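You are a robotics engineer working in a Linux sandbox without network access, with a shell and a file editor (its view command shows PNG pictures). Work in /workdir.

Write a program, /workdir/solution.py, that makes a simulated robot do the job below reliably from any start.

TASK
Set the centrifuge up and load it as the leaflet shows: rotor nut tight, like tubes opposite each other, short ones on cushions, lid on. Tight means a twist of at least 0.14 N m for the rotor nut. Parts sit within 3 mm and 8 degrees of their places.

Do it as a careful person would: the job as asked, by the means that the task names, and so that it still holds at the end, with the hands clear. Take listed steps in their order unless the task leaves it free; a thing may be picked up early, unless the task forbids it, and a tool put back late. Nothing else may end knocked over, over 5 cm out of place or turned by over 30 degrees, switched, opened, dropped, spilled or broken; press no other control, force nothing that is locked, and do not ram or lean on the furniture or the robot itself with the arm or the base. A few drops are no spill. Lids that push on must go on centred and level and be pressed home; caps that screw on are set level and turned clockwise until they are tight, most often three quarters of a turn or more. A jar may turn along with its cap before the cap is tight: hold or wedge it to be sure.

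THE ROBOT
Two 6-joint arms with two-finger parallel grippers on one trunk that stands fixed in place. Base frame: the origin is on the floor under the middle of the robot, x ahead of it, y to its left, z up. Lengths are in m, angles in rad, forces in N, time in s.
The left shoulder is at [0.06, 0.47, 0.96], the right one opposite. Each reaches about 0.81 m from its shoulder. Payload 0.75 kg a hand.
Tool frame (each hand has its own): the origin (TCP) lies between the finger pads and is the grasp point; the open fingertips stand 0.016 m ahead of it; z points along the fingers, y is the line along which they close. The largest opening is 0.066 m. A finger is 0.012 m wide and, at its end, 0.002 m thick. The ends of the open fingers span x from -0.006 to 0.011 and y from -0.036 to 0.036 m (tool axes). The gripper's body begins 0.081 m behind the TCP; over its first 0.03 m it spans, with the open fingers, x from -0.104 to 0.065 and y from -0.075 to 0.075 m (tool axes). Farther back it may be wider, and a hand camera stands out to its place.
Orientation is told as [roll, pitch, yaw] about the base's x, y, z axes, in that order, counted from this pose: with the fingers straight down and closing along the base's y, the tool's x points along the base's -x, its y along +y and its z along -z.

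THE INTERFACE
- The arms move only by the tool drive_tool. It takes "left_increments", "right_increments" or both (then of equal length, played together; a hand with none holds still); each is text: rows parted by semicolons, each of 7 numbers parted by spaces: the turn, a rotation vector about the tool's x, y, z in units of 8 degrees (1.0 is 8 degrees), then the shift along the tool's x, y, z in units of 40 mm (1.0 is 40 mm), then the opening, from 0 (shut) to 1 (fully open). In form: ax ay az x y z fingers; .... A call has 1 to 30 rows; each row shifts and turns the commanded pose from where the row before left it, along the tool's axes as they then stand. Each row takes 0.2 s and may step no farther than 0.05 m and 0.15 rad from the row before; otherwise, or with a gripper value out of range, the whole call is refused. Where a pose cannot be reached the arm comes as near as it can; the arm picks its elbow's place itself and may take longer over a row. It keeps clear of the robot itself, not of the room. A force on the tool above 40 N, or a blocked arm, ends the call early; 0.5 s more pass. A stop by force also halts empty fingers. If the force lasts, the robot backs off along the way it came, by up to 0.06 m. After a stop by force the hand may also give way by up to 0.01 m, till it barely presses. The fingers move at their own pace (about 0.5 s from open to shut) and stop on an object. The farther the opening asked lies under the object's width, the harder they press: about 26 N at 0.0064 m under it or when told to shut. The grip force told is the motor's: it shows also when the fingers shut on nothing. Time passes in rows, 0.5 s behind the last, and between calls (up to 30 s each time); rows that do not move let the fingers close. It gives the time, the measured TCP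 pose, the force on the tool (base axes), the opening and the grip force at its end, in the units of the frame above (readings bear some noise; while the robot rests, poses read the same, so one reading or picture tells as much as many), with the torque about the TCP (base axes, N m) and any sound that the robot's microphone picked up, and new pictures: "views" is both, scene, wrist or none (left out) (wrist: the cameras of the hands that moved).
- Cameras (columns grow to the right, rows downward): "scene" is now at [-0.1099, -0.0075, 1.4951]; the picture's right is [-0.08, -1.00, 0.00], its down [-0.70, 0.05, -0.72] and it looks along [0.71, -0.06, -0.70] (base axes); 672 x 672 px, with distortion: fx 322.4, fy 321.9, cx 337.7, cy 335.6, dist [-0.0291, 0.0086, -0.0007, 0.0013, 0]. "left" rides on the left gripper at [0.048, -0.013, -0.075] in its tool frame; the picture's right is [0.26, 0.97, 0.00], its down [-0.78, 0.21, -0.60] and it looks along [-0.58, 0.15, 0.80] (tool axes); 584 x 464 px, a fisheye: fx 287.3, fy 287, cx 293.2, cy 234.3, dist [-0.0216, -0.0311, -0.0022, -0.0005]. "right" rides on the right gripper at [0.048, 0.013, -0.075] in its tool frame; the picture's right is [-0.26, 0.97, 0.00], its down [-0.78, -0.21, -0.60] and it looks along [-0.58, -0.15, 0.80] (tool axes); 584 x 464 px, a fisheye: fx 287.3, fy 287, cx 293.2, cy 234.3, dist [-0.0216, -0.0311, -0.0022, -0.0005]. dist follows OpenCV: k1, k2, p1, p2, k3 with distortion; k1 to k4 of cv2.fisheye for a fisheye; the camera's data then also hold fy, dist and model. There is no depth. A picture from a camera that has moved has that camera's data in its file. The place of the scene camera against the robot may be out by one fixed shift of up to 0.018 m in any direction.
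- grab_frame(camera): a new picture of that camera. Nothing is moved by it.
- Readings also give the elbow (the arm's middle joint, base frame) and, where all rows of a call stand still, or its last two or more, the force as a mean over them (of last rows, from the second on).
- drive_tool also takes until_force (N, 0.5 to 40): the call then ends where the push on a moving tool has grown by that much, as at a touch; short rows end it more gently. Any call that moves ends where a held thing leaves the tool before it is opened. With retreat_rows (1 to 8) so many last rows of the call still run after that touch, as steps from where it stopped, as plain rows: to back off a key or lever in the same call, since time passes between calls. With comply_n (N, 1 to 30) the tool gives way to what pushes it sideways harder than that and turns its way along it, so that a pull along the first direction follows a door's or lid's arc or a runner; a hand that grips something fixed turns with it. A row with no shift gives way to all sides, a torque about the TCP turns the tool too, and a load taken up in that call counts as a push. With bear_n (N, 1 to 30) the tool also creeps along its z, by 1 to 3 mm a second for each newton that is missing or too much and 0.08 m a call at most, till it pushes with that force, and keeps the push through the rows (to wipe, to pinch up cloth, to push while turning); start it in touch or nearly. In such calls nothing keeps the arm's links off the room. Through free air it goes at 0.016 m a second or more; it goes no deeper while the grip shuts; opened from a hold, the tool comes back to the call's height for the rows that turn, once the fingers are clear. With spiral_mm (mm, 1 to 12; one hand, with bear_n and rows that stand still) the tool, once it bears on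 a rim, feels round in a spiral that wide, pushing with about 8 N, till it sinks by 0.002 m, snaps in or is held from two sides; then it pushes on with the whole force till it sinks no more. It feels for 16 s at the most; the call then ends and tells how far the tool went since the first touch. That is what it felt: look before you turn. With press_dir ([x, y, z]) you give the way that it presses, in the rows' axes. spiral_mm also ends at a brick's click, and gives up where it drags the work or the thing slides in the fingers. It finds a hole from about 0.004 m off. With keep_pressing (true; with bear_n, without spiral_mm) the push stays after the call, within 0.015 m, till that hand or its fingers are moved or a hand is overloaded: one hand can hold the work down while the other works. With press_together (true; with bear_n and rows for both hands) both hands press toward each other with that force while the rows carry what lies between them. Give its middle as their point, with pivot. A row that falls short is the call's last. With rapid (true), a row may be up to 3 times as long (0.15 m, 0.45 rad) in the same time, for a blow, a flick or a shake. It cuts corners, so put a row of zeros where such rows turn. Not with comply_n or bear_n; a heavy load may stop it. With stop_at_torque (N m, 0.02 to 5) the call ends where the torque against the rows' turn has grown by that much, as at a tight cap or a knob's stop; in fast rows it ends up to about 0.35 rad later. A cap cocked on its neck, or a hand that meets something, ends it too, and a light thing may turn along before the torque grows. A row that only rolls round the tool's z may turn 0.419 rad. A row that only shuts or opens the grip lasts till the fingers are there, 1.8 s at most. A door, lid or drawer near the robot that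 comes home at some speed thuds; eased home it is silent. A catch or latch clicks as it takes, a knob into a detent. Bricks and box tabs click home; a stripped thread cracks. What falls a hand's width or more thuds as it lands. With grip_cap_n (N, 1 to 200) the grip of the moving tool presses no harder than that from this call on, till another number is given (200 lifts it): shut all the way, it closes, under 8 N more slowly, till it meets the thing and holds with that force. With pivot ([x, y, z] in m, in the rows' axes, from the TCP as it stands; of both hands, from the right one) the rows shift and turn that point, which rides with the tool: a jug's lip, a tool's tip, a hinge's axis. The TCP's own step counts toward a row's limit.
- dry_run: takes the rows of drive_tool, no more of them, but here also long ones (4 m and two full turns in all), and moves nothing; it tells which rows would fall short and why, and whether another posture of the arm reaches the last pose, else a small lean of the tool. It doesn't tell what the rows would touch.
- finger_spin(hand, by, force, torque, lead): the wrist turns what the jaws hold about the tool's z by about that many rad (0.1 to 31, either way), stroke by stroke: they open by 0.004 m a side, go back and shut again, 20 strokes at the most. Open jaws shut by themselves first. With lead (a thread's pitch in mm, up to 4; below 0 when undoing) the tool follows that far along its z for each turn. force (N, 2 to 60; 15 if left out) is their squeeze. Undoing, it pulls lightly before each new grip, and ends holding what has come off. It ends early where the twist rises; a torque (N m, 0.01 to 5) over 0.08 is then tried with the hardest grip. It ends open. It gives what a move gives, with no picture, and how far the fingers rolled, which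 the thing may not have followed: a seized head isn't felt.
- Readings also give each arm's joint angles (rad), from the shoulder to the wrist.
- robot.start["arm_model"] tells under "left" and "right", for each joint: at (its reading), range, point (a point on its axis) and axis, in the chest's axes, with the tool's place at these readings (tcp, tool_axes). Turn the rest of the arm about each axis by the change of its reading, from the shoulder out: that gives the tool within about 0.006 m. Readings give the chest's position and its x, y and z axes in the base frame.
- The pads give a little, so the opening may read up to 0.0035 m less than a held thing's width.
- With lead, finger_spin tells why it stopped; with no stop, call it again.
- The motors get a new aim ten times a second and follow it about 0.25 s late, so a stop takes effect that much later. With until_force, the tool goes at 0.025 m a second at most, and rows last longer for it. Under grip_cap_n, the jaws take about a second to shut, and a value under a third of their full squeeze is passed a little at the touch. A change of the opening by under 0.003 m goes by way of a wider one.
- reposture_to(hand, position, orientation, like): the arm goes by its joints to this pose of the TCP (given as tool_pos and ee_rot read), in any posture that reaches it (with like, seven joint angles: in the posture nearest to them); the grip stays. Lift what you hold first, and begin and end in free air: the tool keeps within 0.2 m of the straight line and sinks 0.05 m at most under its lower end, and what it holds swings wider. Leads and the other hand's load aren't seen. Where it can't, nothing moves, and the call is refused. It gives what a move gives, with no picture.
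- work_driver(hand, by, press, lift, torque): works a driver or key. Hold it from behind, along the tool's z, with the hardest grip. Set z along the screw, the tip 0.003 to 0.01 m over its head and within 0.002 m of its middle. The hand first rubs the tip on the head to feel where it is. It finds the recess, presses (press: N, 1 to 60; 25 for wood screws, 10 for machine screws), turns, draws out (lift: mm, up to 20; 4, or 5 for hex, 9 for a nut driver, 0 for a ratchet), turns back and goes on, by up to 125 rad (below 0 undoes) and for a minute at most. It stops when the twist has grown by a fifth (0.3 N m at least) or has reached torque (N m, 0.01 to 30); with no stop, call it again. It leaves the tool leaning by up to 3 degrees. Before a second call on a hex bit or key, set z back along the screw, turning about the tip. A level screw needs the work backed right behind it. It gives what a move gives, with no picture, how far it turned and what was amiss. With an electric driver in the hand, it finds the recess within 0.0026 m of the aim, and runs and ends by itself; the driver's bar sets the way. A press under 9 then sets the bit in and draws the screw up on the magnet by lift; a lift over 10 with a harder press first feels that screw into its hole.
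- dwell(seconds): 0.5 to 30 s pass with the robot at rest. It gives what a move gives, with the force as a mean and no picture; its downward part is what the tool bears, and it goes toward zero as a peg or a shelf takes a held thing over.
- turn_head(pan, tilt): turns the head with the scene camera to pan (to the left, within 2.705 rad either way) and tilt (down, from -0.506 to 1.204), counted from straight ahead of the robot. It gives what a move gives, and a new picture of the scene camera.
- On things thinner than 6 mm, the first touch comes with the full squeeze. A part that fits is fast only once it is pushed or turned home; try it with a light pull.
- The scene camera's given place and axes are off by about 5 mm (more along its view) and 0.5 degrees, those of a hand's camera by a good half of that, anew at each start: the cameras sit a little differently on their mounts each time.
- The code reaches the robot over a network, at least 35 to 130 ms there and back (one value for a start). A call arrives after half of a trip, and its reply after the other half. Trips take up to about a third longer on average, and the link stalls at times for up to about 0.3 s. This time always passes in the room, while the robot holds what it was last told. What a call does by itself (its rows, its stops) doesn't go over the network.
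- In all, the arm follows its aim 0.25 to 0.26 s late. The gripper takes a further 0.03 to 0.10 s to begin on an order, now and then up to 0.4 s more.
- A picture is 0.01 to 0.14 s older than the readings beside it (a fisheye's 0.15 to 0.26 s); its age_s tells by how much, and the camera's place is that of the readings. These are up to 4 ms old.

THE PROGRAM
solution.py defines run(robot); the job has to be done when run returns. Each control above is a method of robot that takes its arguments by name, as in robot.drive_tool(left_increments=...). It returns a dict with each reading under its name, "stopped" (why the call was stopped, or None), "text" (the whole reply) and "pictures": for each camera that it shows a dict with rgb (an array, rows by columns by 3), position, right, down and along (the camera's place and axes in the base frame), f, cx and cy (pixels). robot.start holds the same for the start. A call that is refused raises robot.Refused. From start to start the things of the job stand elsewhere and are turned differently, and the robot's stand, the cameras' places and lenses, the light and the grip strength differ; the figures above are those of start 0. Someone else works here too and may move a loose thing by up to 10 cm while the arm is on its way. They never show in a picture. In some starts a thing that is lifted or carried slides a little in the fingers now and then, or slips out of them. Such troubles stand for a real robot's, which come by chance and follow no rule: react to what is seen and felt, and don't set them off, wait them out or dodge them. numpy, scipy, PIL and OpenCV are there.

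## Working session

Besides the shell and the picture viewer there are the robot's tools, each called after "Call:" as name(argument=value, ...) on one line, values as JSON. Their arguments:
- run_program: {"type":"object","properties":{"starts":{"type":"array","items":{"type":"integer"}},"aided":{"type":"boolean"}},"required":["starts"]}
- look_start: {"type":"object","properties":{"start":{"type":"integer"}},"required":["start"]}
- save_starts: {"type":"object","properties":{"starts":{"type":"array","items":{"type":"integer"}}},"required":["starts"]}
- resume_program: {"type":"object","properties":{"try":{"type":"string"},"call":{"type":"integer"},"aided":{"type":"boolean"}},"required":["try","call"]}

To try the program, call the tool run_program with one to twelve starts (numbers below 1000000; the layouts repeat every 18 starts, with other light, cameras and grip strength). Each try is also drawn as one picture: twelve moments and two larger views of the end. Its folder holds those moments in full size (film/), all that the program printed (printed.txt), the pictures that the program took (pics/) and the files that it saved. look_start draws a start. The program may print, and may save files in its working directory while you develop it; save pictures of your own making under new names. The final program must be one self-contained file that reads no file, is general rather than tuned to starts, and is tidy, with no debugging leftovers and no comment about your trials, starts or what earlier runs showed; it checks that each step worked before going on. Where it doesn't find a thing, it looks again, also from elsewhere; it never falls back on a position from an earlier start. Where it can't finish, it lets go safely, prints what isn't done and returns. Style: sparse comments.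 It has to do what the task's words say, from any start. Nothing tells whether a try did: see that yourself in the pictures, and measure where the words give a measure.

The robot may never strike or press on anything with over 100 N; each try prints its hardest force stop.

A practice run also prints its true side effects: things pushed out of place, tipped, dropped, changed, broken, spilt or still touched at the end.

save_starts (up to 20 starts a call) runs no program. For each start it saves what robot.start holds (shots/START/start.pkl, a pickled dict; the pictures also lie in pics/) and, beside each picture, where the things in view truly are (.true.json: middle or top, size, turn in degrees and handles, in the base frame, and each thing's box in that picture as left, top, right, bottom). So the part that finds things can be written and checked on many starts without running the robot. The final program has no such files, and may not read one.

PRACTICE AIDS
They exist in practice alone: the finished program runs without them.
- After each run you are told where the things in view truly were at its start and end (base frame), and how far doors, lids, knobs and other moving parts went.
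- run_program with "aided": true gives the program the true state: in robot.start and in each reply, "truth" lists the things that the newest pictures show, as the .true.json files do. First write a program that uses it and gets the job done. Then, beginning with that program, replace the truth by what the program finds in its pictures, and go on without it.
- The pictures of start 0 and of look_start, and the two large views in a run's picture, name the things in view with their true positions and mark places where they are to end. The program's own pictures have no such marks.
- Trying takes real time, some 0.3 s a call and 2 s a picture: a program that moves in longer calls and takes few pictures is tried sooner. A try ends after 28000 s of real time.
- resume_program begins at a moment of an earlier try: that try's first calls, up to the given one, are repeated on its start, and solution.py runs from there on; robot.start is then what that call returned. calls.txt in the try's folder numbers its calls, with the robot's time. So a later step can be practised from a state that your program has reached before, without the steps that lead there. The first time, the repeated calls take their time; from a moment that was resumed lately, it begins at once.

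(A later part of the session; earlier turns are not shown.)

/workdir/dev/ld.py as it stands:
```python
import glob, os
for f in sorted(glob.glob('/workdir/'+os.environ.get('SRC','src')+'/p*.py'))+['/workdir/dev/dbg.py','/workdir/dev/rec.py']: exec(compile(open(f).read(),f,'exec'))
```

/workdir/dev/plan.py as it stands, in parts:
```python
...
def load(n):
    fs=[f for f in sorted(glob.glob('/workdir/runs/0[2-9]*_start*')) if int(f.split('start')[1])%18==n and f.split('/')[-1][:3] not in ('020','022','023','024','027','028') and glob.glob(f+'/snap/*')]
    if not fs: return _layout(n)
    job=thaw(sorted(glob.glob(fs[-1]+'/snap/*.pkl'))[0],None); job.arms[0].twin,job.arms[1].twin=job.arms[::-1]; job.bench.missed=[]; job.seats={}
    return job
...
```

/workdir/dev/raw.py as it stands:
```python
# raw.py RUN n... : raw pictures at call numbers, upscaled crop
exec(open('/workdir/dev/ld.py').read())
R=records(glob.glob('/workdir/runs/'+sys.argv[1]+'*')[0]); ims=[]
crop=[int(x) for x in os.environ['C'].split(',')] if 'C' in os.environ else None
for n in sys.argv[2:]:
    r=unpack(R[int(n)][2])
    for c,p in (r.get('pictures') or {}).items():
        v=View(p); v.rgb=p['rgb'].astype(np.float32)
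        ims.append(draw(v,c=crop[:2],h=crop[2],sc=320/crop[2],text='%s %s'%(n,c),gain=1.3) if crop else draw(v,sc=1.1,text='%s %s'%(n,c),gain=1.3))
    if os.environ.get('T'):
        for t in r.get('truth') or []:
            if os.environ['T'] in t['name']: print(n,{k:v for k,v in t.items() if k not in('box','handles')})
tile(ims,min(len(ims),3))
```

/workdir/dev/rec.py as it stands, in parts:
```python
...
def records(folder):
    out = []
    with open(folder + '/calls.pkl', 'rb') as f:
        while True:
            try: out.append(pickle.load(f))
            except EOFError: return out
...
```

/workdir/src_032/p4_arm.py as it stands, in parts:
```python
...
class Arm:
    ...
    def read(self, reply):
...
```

View /workdir/shots/8/pics/000_scene.png

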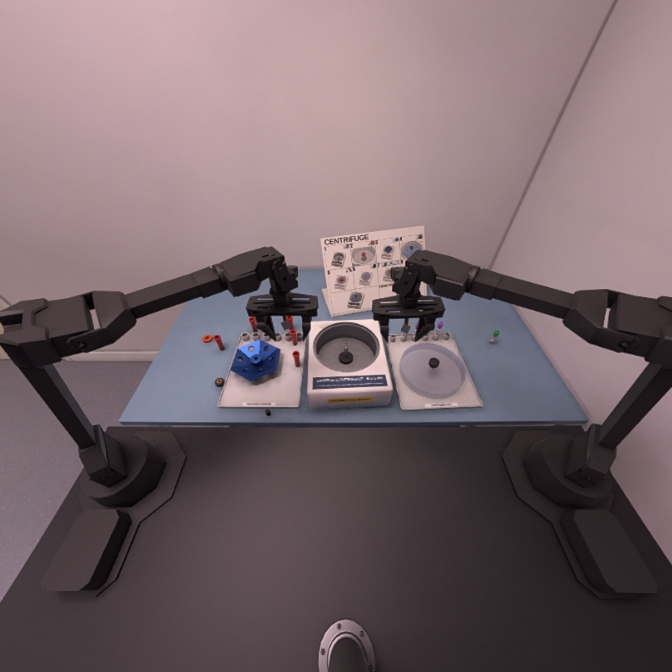

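```bash
cd /workdir && ls runs/032_start62 && grep -il tray runs/*/*.txt | head; python3 - <<'E'
import json,glob,collections
c=collections.Counter()
for f in glob.glob('/workdir/shots/*/pics/*.true.json'):
    j=json.load(open(f))
    for t in j['things']: c[t['name']]+=1
print(c); print(j.keys())
E
python3 - <<'E'
exec(open('/workdir/dev/ld.py').read())
import collections
c=collections.Counter()
for n,k,r in records('/workdir/runs/032_start62'):
    for t in r.get('truth') or []: c[t['name']]+=1
print(c)
E
grep -h "DEPTH\|RESULT\|cup \|tray" runs/032_start62/log.txt | cut -c1-170 | head -70
```

```text
calls.pkl
calls.txt
film
film.png
log.txt
pics
printed.txt
show
snap
solution.py
runs/031_start54/log.txt
runs/031_start55/log.txt
runs/031_start56/log.txt
runs/031_start57/log.txt
runs/031_start58/log.txt
runs/031_start64/log.txt
runs/031_start66/log.txt
runs/031_start67/log.txt
runs/031_start68/log.txt
runs/032_start59/log.txt
Counter({'tube sleeve': 324, 'yellow-capped tube': 108, 'purple-capped tube': 108, 'tube cushion': 105, 'short green-capped tube': 63, 'centrifuge': 54, 'rotor': 54, 'damper ring': 48})
dict_keys(['time_s', 'things'])
Counter({'tube sleeve': 3204, 'yellow-capped tube': 1068, 'purple-capped tube': 1068, 'tube cushion': 1027, 'short green-capped tube': 575, 'centrifuge': 534, 'damper ring': 534, 'rotor': 534})
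 62  275 cup 0.75 [-0.3 -0.7 -0. ] [567.  310.9 740. ] [([0.565, 0.275, 0.754], 0, [0.744, 0.764])]
 67  283 DEPTH w 23 f 5 23.3 [ 1.8  0.1 -1. ] [-3.   0.2  6.5]
 68  288 DEPTH w 23 f 12 23.3 [ 4.  -0.4 -1.2] [-7.3  2.4 11.7]
 69  292 DEPTH w 23 f 24 23.2 [ 8.6 -2.  -1.1] [-9.2  2.9 24.5]
 72  297 cup 0.61 [ 0.3 -0.4 -0. ] [567.2 310.5 740. ] [([0.566, 0.275, 0.754], 0, [0.744, 0.764])]
 77  306 DEPTH w 16 f 5 16.6 [ 0.5  0.6 -0.7] [-1.3  0.8  5. ]
 78  309 DEPTH w 16 f 12 16.5 [ 2.5  0.4 -1. ] [-2.7  0.1 11.5]
 79  314 DEPTH w 16 f 24 16.6 [ 5.5 -0.3 -1.2] [-5.4  1.8 27.6]
 82  321 cup 0.83 [ 0.9  0.1 -0. ] [568.1 310.6 740. ] [([0.566, 0.275, 0.754], 0, [0.744, 0.764])]
 87  329 DEPTH w 14 f 5 14.3 [ 0.9 -0.5 -1. ] [-0.9 -0.4  4.6]
 88  334 DEPTH w 14 f 12 14.3 [ 2.5 -1.  -0.9] [-2.7  1.1  8.8]
 89  339 DEPTH w 14 f 24 14.4 [ 5.8 -2.2 -1.3] [-11.1   3.3  21.8]
 93  346 cup 0.87 [ 0.1 -0.1 -0. ] [568.3 310.5 740. ] [([0.566, 0.275, 0.754], 0, [0.744, 0.764])]
 99  355 DEPTH w 12 f 5 11.8 [ 8.8 -3.3 -1.3] [-1.2  0.6 15.3]
100  359 DEPTH w 12 f 12 11.9 [ 9.6 -4.  -1. ] [-2.   1.3 16.3]
101  364 DEPTH w 12 f 24 11.6 [12.5 -5.3 -1.1] [-9.4  2.8 23.7]
104  369 cup 0.91 [ 0.4 -0.2 -0. ] [568.7 310.3 740. ] [([0.567, 0.275, 0.754], 0, [0.744, 0.764])]
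109  378 DEPTH w 6 f 5 5.6 [ 1.7 -0.2 -6.5] [-8.1  2.1  5.3]
110  383 DEPTH w 6 f 12 5.6 [ 2.3 -0.7 -7.4] [-9.3  2.5 13.5]
111  388 DEPTH w 6 f 24 5.3 [ 3.5 -0.9 -8.7] [-15.4   4.8  27. ]
114  392 cup 0.94 [ 2.5 -0.7 -0. ] [571.1 309.7 740. ] [([0.569, 0.274, 0.754], 0, [0.744, 0.764])]
119  400 DEPTH w 0 f 5 0.0 [  0.8  -0.1 -11.9] [-4.9  1.6 11.6]
120  405 DEPTH w 0 f 12 0.0 [  0.4  -0.3 -13.5] [-12.5   2.8  13.8]
121  410 DEPTH w 0 f 24 0.0 [  3.   -1.4 -14.6] [-22.1   5.7  24.5]
125  419 cup 0.74 [ 2.4 -0.3 -0. ] [573.6 309.4 740. ] [([0.571, 0.274, 0.754], 0, [0.744, 0.764])]
130  428 cup 0.78 [-1.1 -0.5 -0. ] [572.  269.1 740. ] [([0.571, 0.274, 0.754], 0, [0.744, 0.764])]
141  452 RESULT A w 15.0 f 10 cap 200 shut 0.3 lifted 0.3 [([0.571, 0.274, 0.754], 0, [0.744, 0.764])]
144  457 cup 0.91 [ 0.2  0.4 -0. ] [572.2 269.5 740. ] [([0.571, 0.274, 0.754], 0, [0.744, 0.764])]
156  481 RESULT A w 14.0 f 10 cap 200 shut 0.0 lifted 0.0 [([0.571, 0.274, 0.754], 0, [0.744, 0.764])]
159  485 cup 0.86 [ 0.6 -0.1 -0. ] [572.9 269.4 740. ] [([0.571, 0.274, 0.754], 0, [0.744, 0.764])]
171  511 RESULT A w 15.0 f 18 cap 200 shut 0.0 lifted 0.0 [([0.572, 0.273, 0.754], 0, [0.744, 0.764])]
174  515 cup 0.82 [ 0.4 -0.8 -0. ] [573.2 268.6 740. ] [([0.572, 0.273, 0.754], 0, [0.744, 0.764])]
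185  539 RESULT A w 14.0 f 18 cap 200 shut 0.0 lifted 0.0 [([0.572, 0.273, 0.754], 0, [0.744, 0.764])]
188  543 cup 0.91 [ 0.7 -0.2 -0. ] [574.  268.4 740. ] [([0.572, 0.273, 0.754], 0, [0.744, 0.764])]
199  565 RESULT A w 13.0 f 18 cap 200 shut 0.1 lifted 0.1 [([0.573, 0.272, 0.754], 0, [0.744, 0.764])]
202  569 cup 0.83 [ 0.1 -0.6 -0. ] [574.1 267.9 740. ] [([0.573, 0.272, 0.754], 0, [0.744, 0.764])]
213  589 RESULT A w 16.0 f 26 cap 200 shut 0.0 lifted 0.0 [([0.574, 0.272, 0.754], 0, [0.744, 0.764])]
216  593 cup 0.89 [ 0.9 -0.1 -0. ] [575.  267.7 740. ] [([0.574, 0.272, 0.754], 0, [0.744, 0.764])]
227  613 RESULT A w 14.5 f 26 cap 200 shut 0.0 lifted 0.0 [([0.575, 0.271, 0.754], 0, [0.744, 0.764])]
230  618 cup 0.61 [ 0.3 -0.4 -0. ] [575.3 267.3 740. ] [([0.575, 0.271, 0.754], 0, [0.744, 0.764])]
242  637 RESULT A w 13.5 f 26 cap 200 shut 0.2 lifted 0.2 [([0.575, 0.271, 0.754], 0, [0.744, 0.764])]
245  641 cup 0.89 [ 0.7 -0.1 -0. ] [576.  267.2 740. ] [([0.575, 0.271, 0.754], 0, [0.744, 0.764])]
257  664 RESULT A w 15.0 f 18 cap 8 shut 0.2 lifted 0.2 [([0.576, 0.271, 0.754], 0, [0.744, 0.764])]
260  668 cup 0.89 [ 0.3 -0.3 -0. ] [576.3 266.9 740. ] [([0.576, 0.271, 0.754], 0, [0.744, 0.764])]
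271  694 RESULT A w 14.0 f 26 cap 8 shut 0.0 lifted 0.0 [([0.576, 0.27, 0.754], 0, [0.744, 0.764])]
274  698 cup 0.88 [ 1.  -0.5 -0. ] [577.3 266.4 740. ] [([0.576, 0.27, 0.754], 0, [0.744, 0.764])]
285  719 RESULT A w 17.0 f 18 cap 200 shut 0.0 lifted 0.0 [([0.577, 0.27, 0.754], 0, [0.744, 0.764])]
288  723 cup 0.74 [-0.4 -0.  -0. ] [576.9 266.3 740. ] [([0.577, 0.27, 0.754], 0, [0.744, 0.764])]
299  746 RESULT A w 19.0 f 18 cap 12 shut 0.0 lifted 0.0 [([0.577, 0.27, 0.754], 0, [0.744, 0.764])]
302  750 cup 0.85 [ 1.2 -0.5 -0. ] [578.2 265.8 740. ] [([0.577, 0.27, 0.754], 0, [0.744, 0.764])]
334  800 RESULT B 28 cap 8 shut 0.0 lifted 0.0 [([0.578, 0.27, 0.754], 0, [0.744, 0.764])]
337  803 cup 0.94 [ 0.1 -0.  -0. ] [578.3 265.8 740. ] [([0.578, 0.27, 0.754], 0, [0.744, 0.764])]
366  844 RESULT B -28 cap 8 shut 0.3 lifted 0.3 [([0.577, 0.269, 0.754], 0, [0.744, 0.764])]
369  849 cup 0.85 [-0.3 -0.7 -0. ] [578.  265.1 740. ] [([0.577, 0.269, 0.754], 0, [0.744, 0.764])]
400  911 RESULT B 28 cap 25 shut 0.0 lifted 0.0 [([0.578, 0.268, 0.754], 0, [0.744, 0.764])]
403  916 cup 0.66 [ 0.2 -0.7 -0. ] [578.2 264.4 740. ] [([0.578, 0.268, 0.754], 0, [0.744, 0.764])]
432  969 RESULT B -28 cap 25 shut 0.0 lifted 0.0 [([0.577, 0.262, 0.754], 0, [0.744, 0.764])]
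435  974 cup 0.31 [ 2.9 -2.3  0. ] [581.1 262.  740. ] [([0.577, 0.262, 0.754], 0, [0.744, 0.764])]
465 1025 RESULT B 15 cap 4 shut 0.1 lifted 0.1 [([0.577, 0.262, 0.754], 0, [0.744, 0.764])]
468 1030 cup 0.26 [ 0.9 -0.6 -0. ] [582.  261.4 740. ] [([0.577, 0.262, 0.754], 0, [0.744, 0.764])]
499 1079 RESULT B -15 cap 8 shut 0.0 lifted 0.0 [([0.576, 0.262, 0.754], 0, [0.744, 0.764])]
502 1084 cup 0.33 [-0.3 -1.1 -0. ] [581.7 260.3 740. ] [([0.576, 0.262, 0.754], 0, [0.744, 0.764])]
530 1135 RESULT B 0 cap 8 shut 0.0 lifted 0.0 [([0.577, 0.262, 0.754], 0, [0.744, 0.764])]
533 1140 cup 0.34 [ 1.2 -2.2 -0. ] [582.9 258.  740. ] [([0.577, 0.262, 0.754], 0, [0.744, 0.764])]
```

```bash
cd /workdir && T=cush python3 dev/raw.py 032_start62 60 128 130
```

```text
60 {'name': 'tube cushion', 'centre': [0.261, 0.22, 0.75], 'size': [0.013, 0.013, 0.02], 'yaw': 29.0, 'tilt': 0, 'foot_top_z': [0.74, 0.76]}
60 {'name': 'tube cushion', 'centre': [0.565, 0.275, 0.754], 'size': [0.013, 0.013, 0.02], 'yaw': -144.0, 'tilt': 0, 'foot_top_z': [0.744, 0.764]}
128 {'name': 'tube cushion', 'centre': [0.261, 0.22, 0.75], 'size': [0.013, 0.013, 0.02], 'yaw': 29.0, 'tilt': 0, 'foot_top_z': [0.74, 0.76]}
128 {'name': 'tube cushion', 'centre': [0.571, 0.274, 0.754], 'size': [0.013, 0.013, 0.02], 'yaw': -145.0, 'tilt': 0, 'foot_top_z': [0.744, 0.764]}
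130 {'name': 'tube cushion', 'centre': [0.261, 0.22, 0.75], 'size': [0.013, 0.013, 0.02], 'yaw': 29.0, 'tilt': 0, 'foot_top_z': [0.74, 0.76]}
130 {'name': 'tube cushion', 'centre': [0.571, 0.274, 0.754], 'size': [0.013, 0.013, 0.02], 'yaw': -145.0, 'tilt': 0, 'foot_top_z': [0.744, 0.764]}
```

View /workdir/v/a.png

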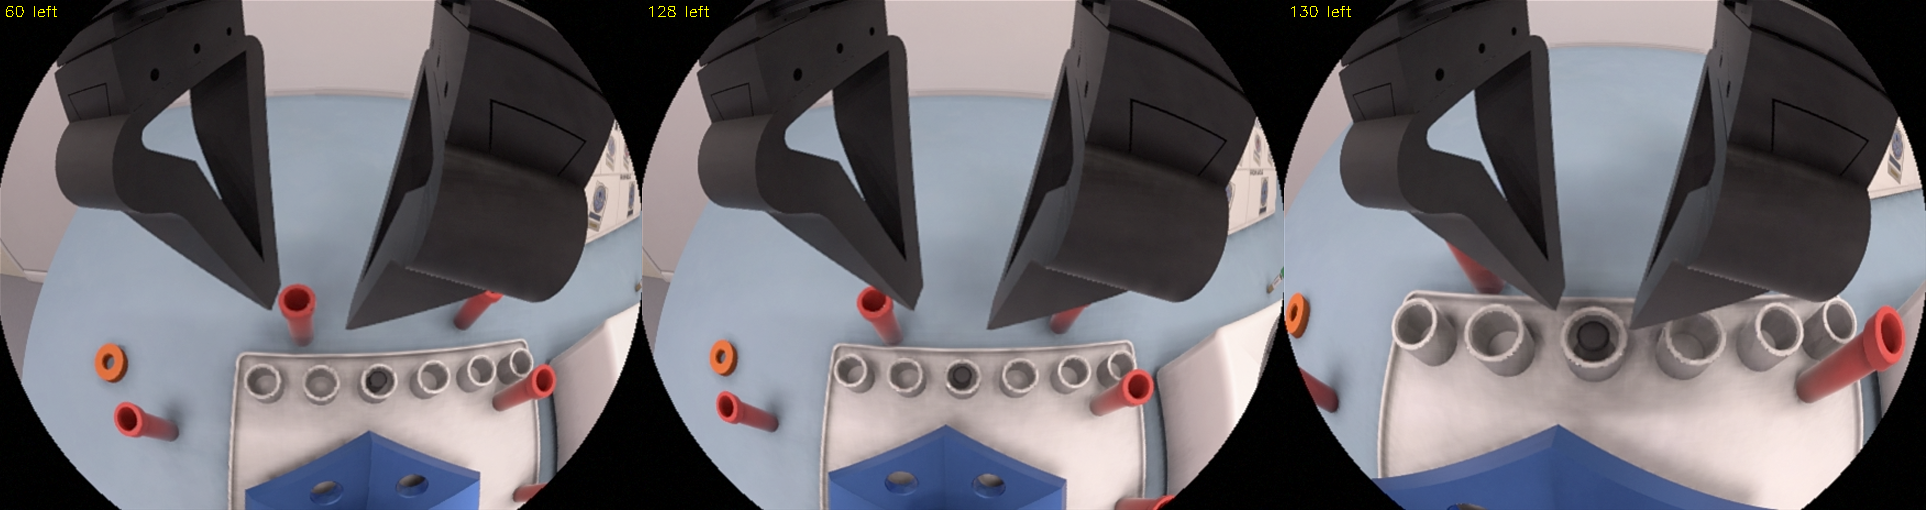

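```bash
cd /workdir && cat dev/smoke.py dev/ed.py dev/und.py dev/st.py; for r in runs/03[12]_start*; do echo $r $(grep -A400 "far lid" $r/log.txt | grep "  after" | sed 's/.*\] \[\([^]]*\)\] \[\([^]]*\)\]$/[\1|\2]/' | tr -s ' ' | tr '\n' ' '); done
```

```text
# perfect kinematics, stale pictures: only to shake out Python errors
exec(open('/workdir/dev/ld.py').read())
import tempfile; os.chdir(tempfile.mkdtemp())
class Fake(Replayer):
    def __init__(s,folder,n):
        super().__init__(folder,n); s.last=[r for _,_,r in s.log[:n+1] if 'left_tool_pos' in r][-1].copy(); s.last.pop('pictures',None)
        s.q={k:np.delete(s.last[k+'_joint angles'],2) for k in SHOULDER}; s.cmd=dict(s.q); s.job=None
        s.shots=[(c,p) for _,_,r in s.log[n:] for c,p in (r.get('pictures') or {}).items()]
    def reply(s):
        s.n+=1; r=dict(s.last,stopped=None,text='')
        for a in s.job.arms:
            k=a.side; q=s.q[k]; T=forward(k,q)@ry(np.pi)
            r.update({k+'_tool_pos':pos(T),k+'_ee_rot':Rotation.from_matrix(T[:3,:3]).as_euler('xyz'),k+'_joint angles':np.insert(q,2,0),k+'_opening':max(a.grip*STROKE,2*s.want.grip_radius-0.002 if s.want else 0)})
        return r
    def setq(s,k,c):
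        s.cmd[k]=c; a=[a for a in s.job.arms if a.side==k][0]; s.q[k]=c-SAG*gravity(k,c)-a.taut*PLAY
    def drive_tool(s,**kw):
        k='left' if 'left_increments' in kw else 'right'; a=[a for a in s.job.arms if a.side==k][0]
        s.setq(k,a.order); return s.reply()
    def reposture_to(s,hand,like,**kw): s.setq(hand,np.delete(like,2)); return s.reply()
    def grab_frame(s,camera):
        s.n+=1; ps=[p for c,p in s.shots if c==camera]
        if camera=='scene': ps=[r['pictures']['scene'] for _,_,r in s.log if 'scene' in (r.get('pictures') or {})]; return unpack({'pictures':{camera:ps[-1]}})
        a=[a for a in s.job.arms if a.side==camera][0]; C=forward(camera,s.q[camera])@a.told_mount
        p=dict(min(ps,key=lambda p:norm(np.array(p['position'])-pos(C))+0.1*norm(np.array(p['right'])-C[:3,0])),position=pos(C),right=C[:3,0],down=C[:3,1],along=C[:3,2])
        return unpack({'pictures':{camera:p}})
run_,snap=sys.argv[1],int(sys.argv[2])
r=Fake('/workdir/runs/'+run_,snap); LOG['robot']=r; job=r.job=thaw('/workdir/runs/%s/snap/%04d.pkl'%(run_,snap),r); r.want=None
snapshot=lambda *a:0
oldpick=Handler.pick
def pick(self,arm,part,seat): r.want=part.kind; return oldpick(self,arm,part,seat)
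Handler.pick=pick
oldfit=fit
def fit(views,shape,T,*a,**k): oldfit(views,shape,T,*a,**k); return T,0.9
olds=search
def search(views,shape,T,tw,*a,**k): olds(views,shape,T,tw[:3],*a,**k); return T
Station.notice=lambda *a:0
for k in ('sleeves','cushions','tubes','lid'): job.seats.pop(k,None)
if len(sys.argv)>3:
    seat=Seat(SLEEVE, job.bench.all(ROTOR,True)[0], MOUTH @ move(0, 0, -0.058), (0.058,), 0.008, 0.03, 0.058)
    arm,part,seat=job.planner.next_move(job.arms,[seat]); job.pick(arm,part,seat); job.bench.turn_rotor(0.1); job.coax(arm,seat,job.poise(arm,seat)); job.place(arm,seat)
    seat=Seat(SLEEVE, job.bench.all(ROTOR,True)[0], rz(np.pi)@MOUTH @ move(0, 0, -0.058), (0.058,), 0.008, 0.03, 0.058)
    arm,part,seat=job.planner.next_move(job.arms,[seat]); job.pick(arm,part,seat); job.recover()
    part.T=move(0.6,0.45,TABLE+0.011)@ry(np.pi/2); print(job.planner.next_move(job.arms,[seat])); job.bring(*job.planner.turning(job.arms,part)[1:])
else: job.work(); job.finish()
def sub(f,a,b,n=1):
    s=open(f).read(); assert s.count(a)>=1,(f,a); assert n==0 or s.count(a)==n,(f,a,s.count(a)); open(f,'w').write(s.replace(a,b))
p1,p2,p3,p4,p5,p6,p7,p8,p9=['/workdir/src/'+x+'.py' for x in 'p1_geom p2_vision p3_things p4_arm p5_bench p6_plan p7_see p8_job p9_job'.split()]
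import sys,dis,builtins,types,ast
src=open(sys.argv[1]).read(); code=compile(src,'s','exec'); g={'__name__':'x'}; exec(code,g)
used=set()
def walk(c):
    for i in dis.get_instructions(c):
        if i.opname in('LOAD_GLOBAL','LOAD_NAME','LOAD_ATTR','LOAD_METHOD'): used.add(i.argval)
        if i.opname=='LOAD_GLOBAL' and i.argval not in g and not hasattr(builtins,i.argval): print('undefined',i.argval,c.co_name,i.positions.lineno)
    for k in c.co_consts:
        if isinstance(k,types.CodeType): walk(k)
walk(code)
if len(sys.argv)>2:
    t=ast.parse(src)
    print('unused',[n for n in g if n not in used and not n.startswith('__')],[n.name for n in ast.walk(t) if isinstance(n,ast.FunctionDef) and n.name not in used])
import sys,glob,re
for run in sorted(glob.glob('/workdir/runs/'+sys.argv[1]+'*')):
    out=[];cur=None
    for l in open(run+'/log.txt'):
        w=l.split()
        if len(w)<3 or not w[0].isdigit(): continue
        n,t,tag=int(w[0]),int(w[1]),w[2]
        if tag=='options': cur=dict(n=n,t=t,k=w[3][:3],b=0,tilt='',w='',arm='',tr=[]); out.append(cur)
        if cur is None: continue
        if tag=='far': cur['arm']='L' if 'left' in l else 'R'
        if tag=='grip': 
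            v=[float(x) for x in re.findall(r'-?\d+\.?\d*',l.split('[')[1])]
            from scipy.spatial.transform import Rotation as Ro; import numpy as np
            z=Ro.from_rotvec(np.radians(v[:3])).as_matrix()[:,2]; cur['tilt']=round(np.degrees(np.arctan2(-z[0],-z[2])))
        if tag=='no': cur['w']='nw'
        if tag=='blocked': cur['b']+=1
        if tag=='TROUBLE': cur['tr'].append(''.join(x[0] for x in w[5:]))
    print(run[-11:],' '.join('%s%s@%d/%s%s%s%s'%(c['k'],c['arm'],c['n'],c['tilt'],c['w'],'*'*c['b'],'!'+','.join(c['tr'][:3]) if c['tr'] else '') for c in out))
runs/031_start54 [-0.4 1.4 -0. -1.1 -0.4 0.5| 0.31 -0.01 0.47] [-0.4 1.2 -0. -1.8 -1.2 0.1|-0.57 -0.7 0.12]
runs/031_start55 [ 0.7 -1.3 0. 1.3 0.9 0.1|-0.06 0.18 0.08] [ 0.5 -1.3 0. 1.6 0.8 0. | 0.19 0.26 -0. ]
runs/031_start56 [ 0.8 -0.7 0. 0. 1. 0.1|-0.69 0.14 0.06] [ 0.3 -1.4 0. 0.6 0.3 1. |-0.89 -0.07 0.96]
runs/031_start57 [ 0. 0.1 0. -0.4 0. -0.3|-0.28 -0.01 -0.28] [ 0.9 -1.6 0. 0.7 1.1 0.2|-0.97 0.13 0.17]
runs/031_start58
runs/031_start64 [ 0.8 -1. 0. 1.7 0.1 0.2| 0.58 -0.7 0.18] [ 0.5 -1.1 0. 2. 0.8 -0.1| 0.78 0.27 -0.12]
runs/031_start66 [ 0. -0.1 -0. -0.3 -0.4 -0. |-0.39 -0.39 -0.01] [ 0.5 -1.1 -0. 1.7 1.1 0. |0.59 0.52 0.02]
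runs/031_start67 [ 0.1 0.1 0. 0.2 0.6 -0.1| 0.31 0.52 -0.11] [ 0.5 -1.2 -0. 1.1 0.7 0.3|-0.13 0.14 0.24]
runs/031_start68 [ 0.7 -0.3 -0. 0.8 1.4 -0.4| 0.46 0.6 -0.44] [ 0.7 -1.4 -0. 1.5 1. -0.4|-0.01 0.26 -0.38]
runs/031_start71
runs/032_start59 [-0.2 0.1 -0. 0.2 1.1 0.1|0.38 1.32 0.09] [ 0.6 -0.7 0. 1. 1.7 0.3|0.26 1.04 0.34]
runs/032_start60 [-0.3 -1.5 -0. 1.2 -1.8 -0.1|-0.43 -1.5 -0.16] [ 0.7 0.9 -0. -1.3 -0.3 -1.1|-0.38 -0.98 -1.13]
runs/032_start61 [-0.2 -0. 0. 0.6 0.2 0. |0.56 0.42 0.01] [-0.3 -1.5 -0. 1.4 0.3 0. |-0.13 0.69 -0.02]
runs/032_start62
runs/032_start63 [-0.1 0.4 -0. 0.5 -0.9 0.2| 0.94 -0.82 0.19] [ 0.5 -1.1 0. 1.5 0.8 0.3|0.26 0.24 0.32]
runs/032_start65 [-0.1 -0.5 0. 0.3 1.1 0.2|-0.22 1.22 0.15] [-0.6 -1.4 -0. 2.1 -0.2 -0.2| 0.59 0.4 -0.2 ]
runs/032_start69 [-1.3 -1.7 -0. 0.4 -1.4 -0.3|-1.31 -0.02 -0.39] [ 0.3 -1.4 -0. 1.6 0.9 0. |0.09 0.63 0. ]
runs/032_start70
runs/032_start76 [-0.1 -0. -0. 0.7 -0.4 0.1| 0.71 -0.21 0.07] [-1.4 -0.6 -0. 1.3 -1.5 -0.3| 0.64 -0.04 -0.33]
runs/032_start89 [ 0.6 -1.1 -0. 0.9 0.6 0.4|-0.25 -0.1 0.35] [-1.3 -1.3 -0. 1.5 -1.3 -0.4| 0.08 0.12 -0.39]
```

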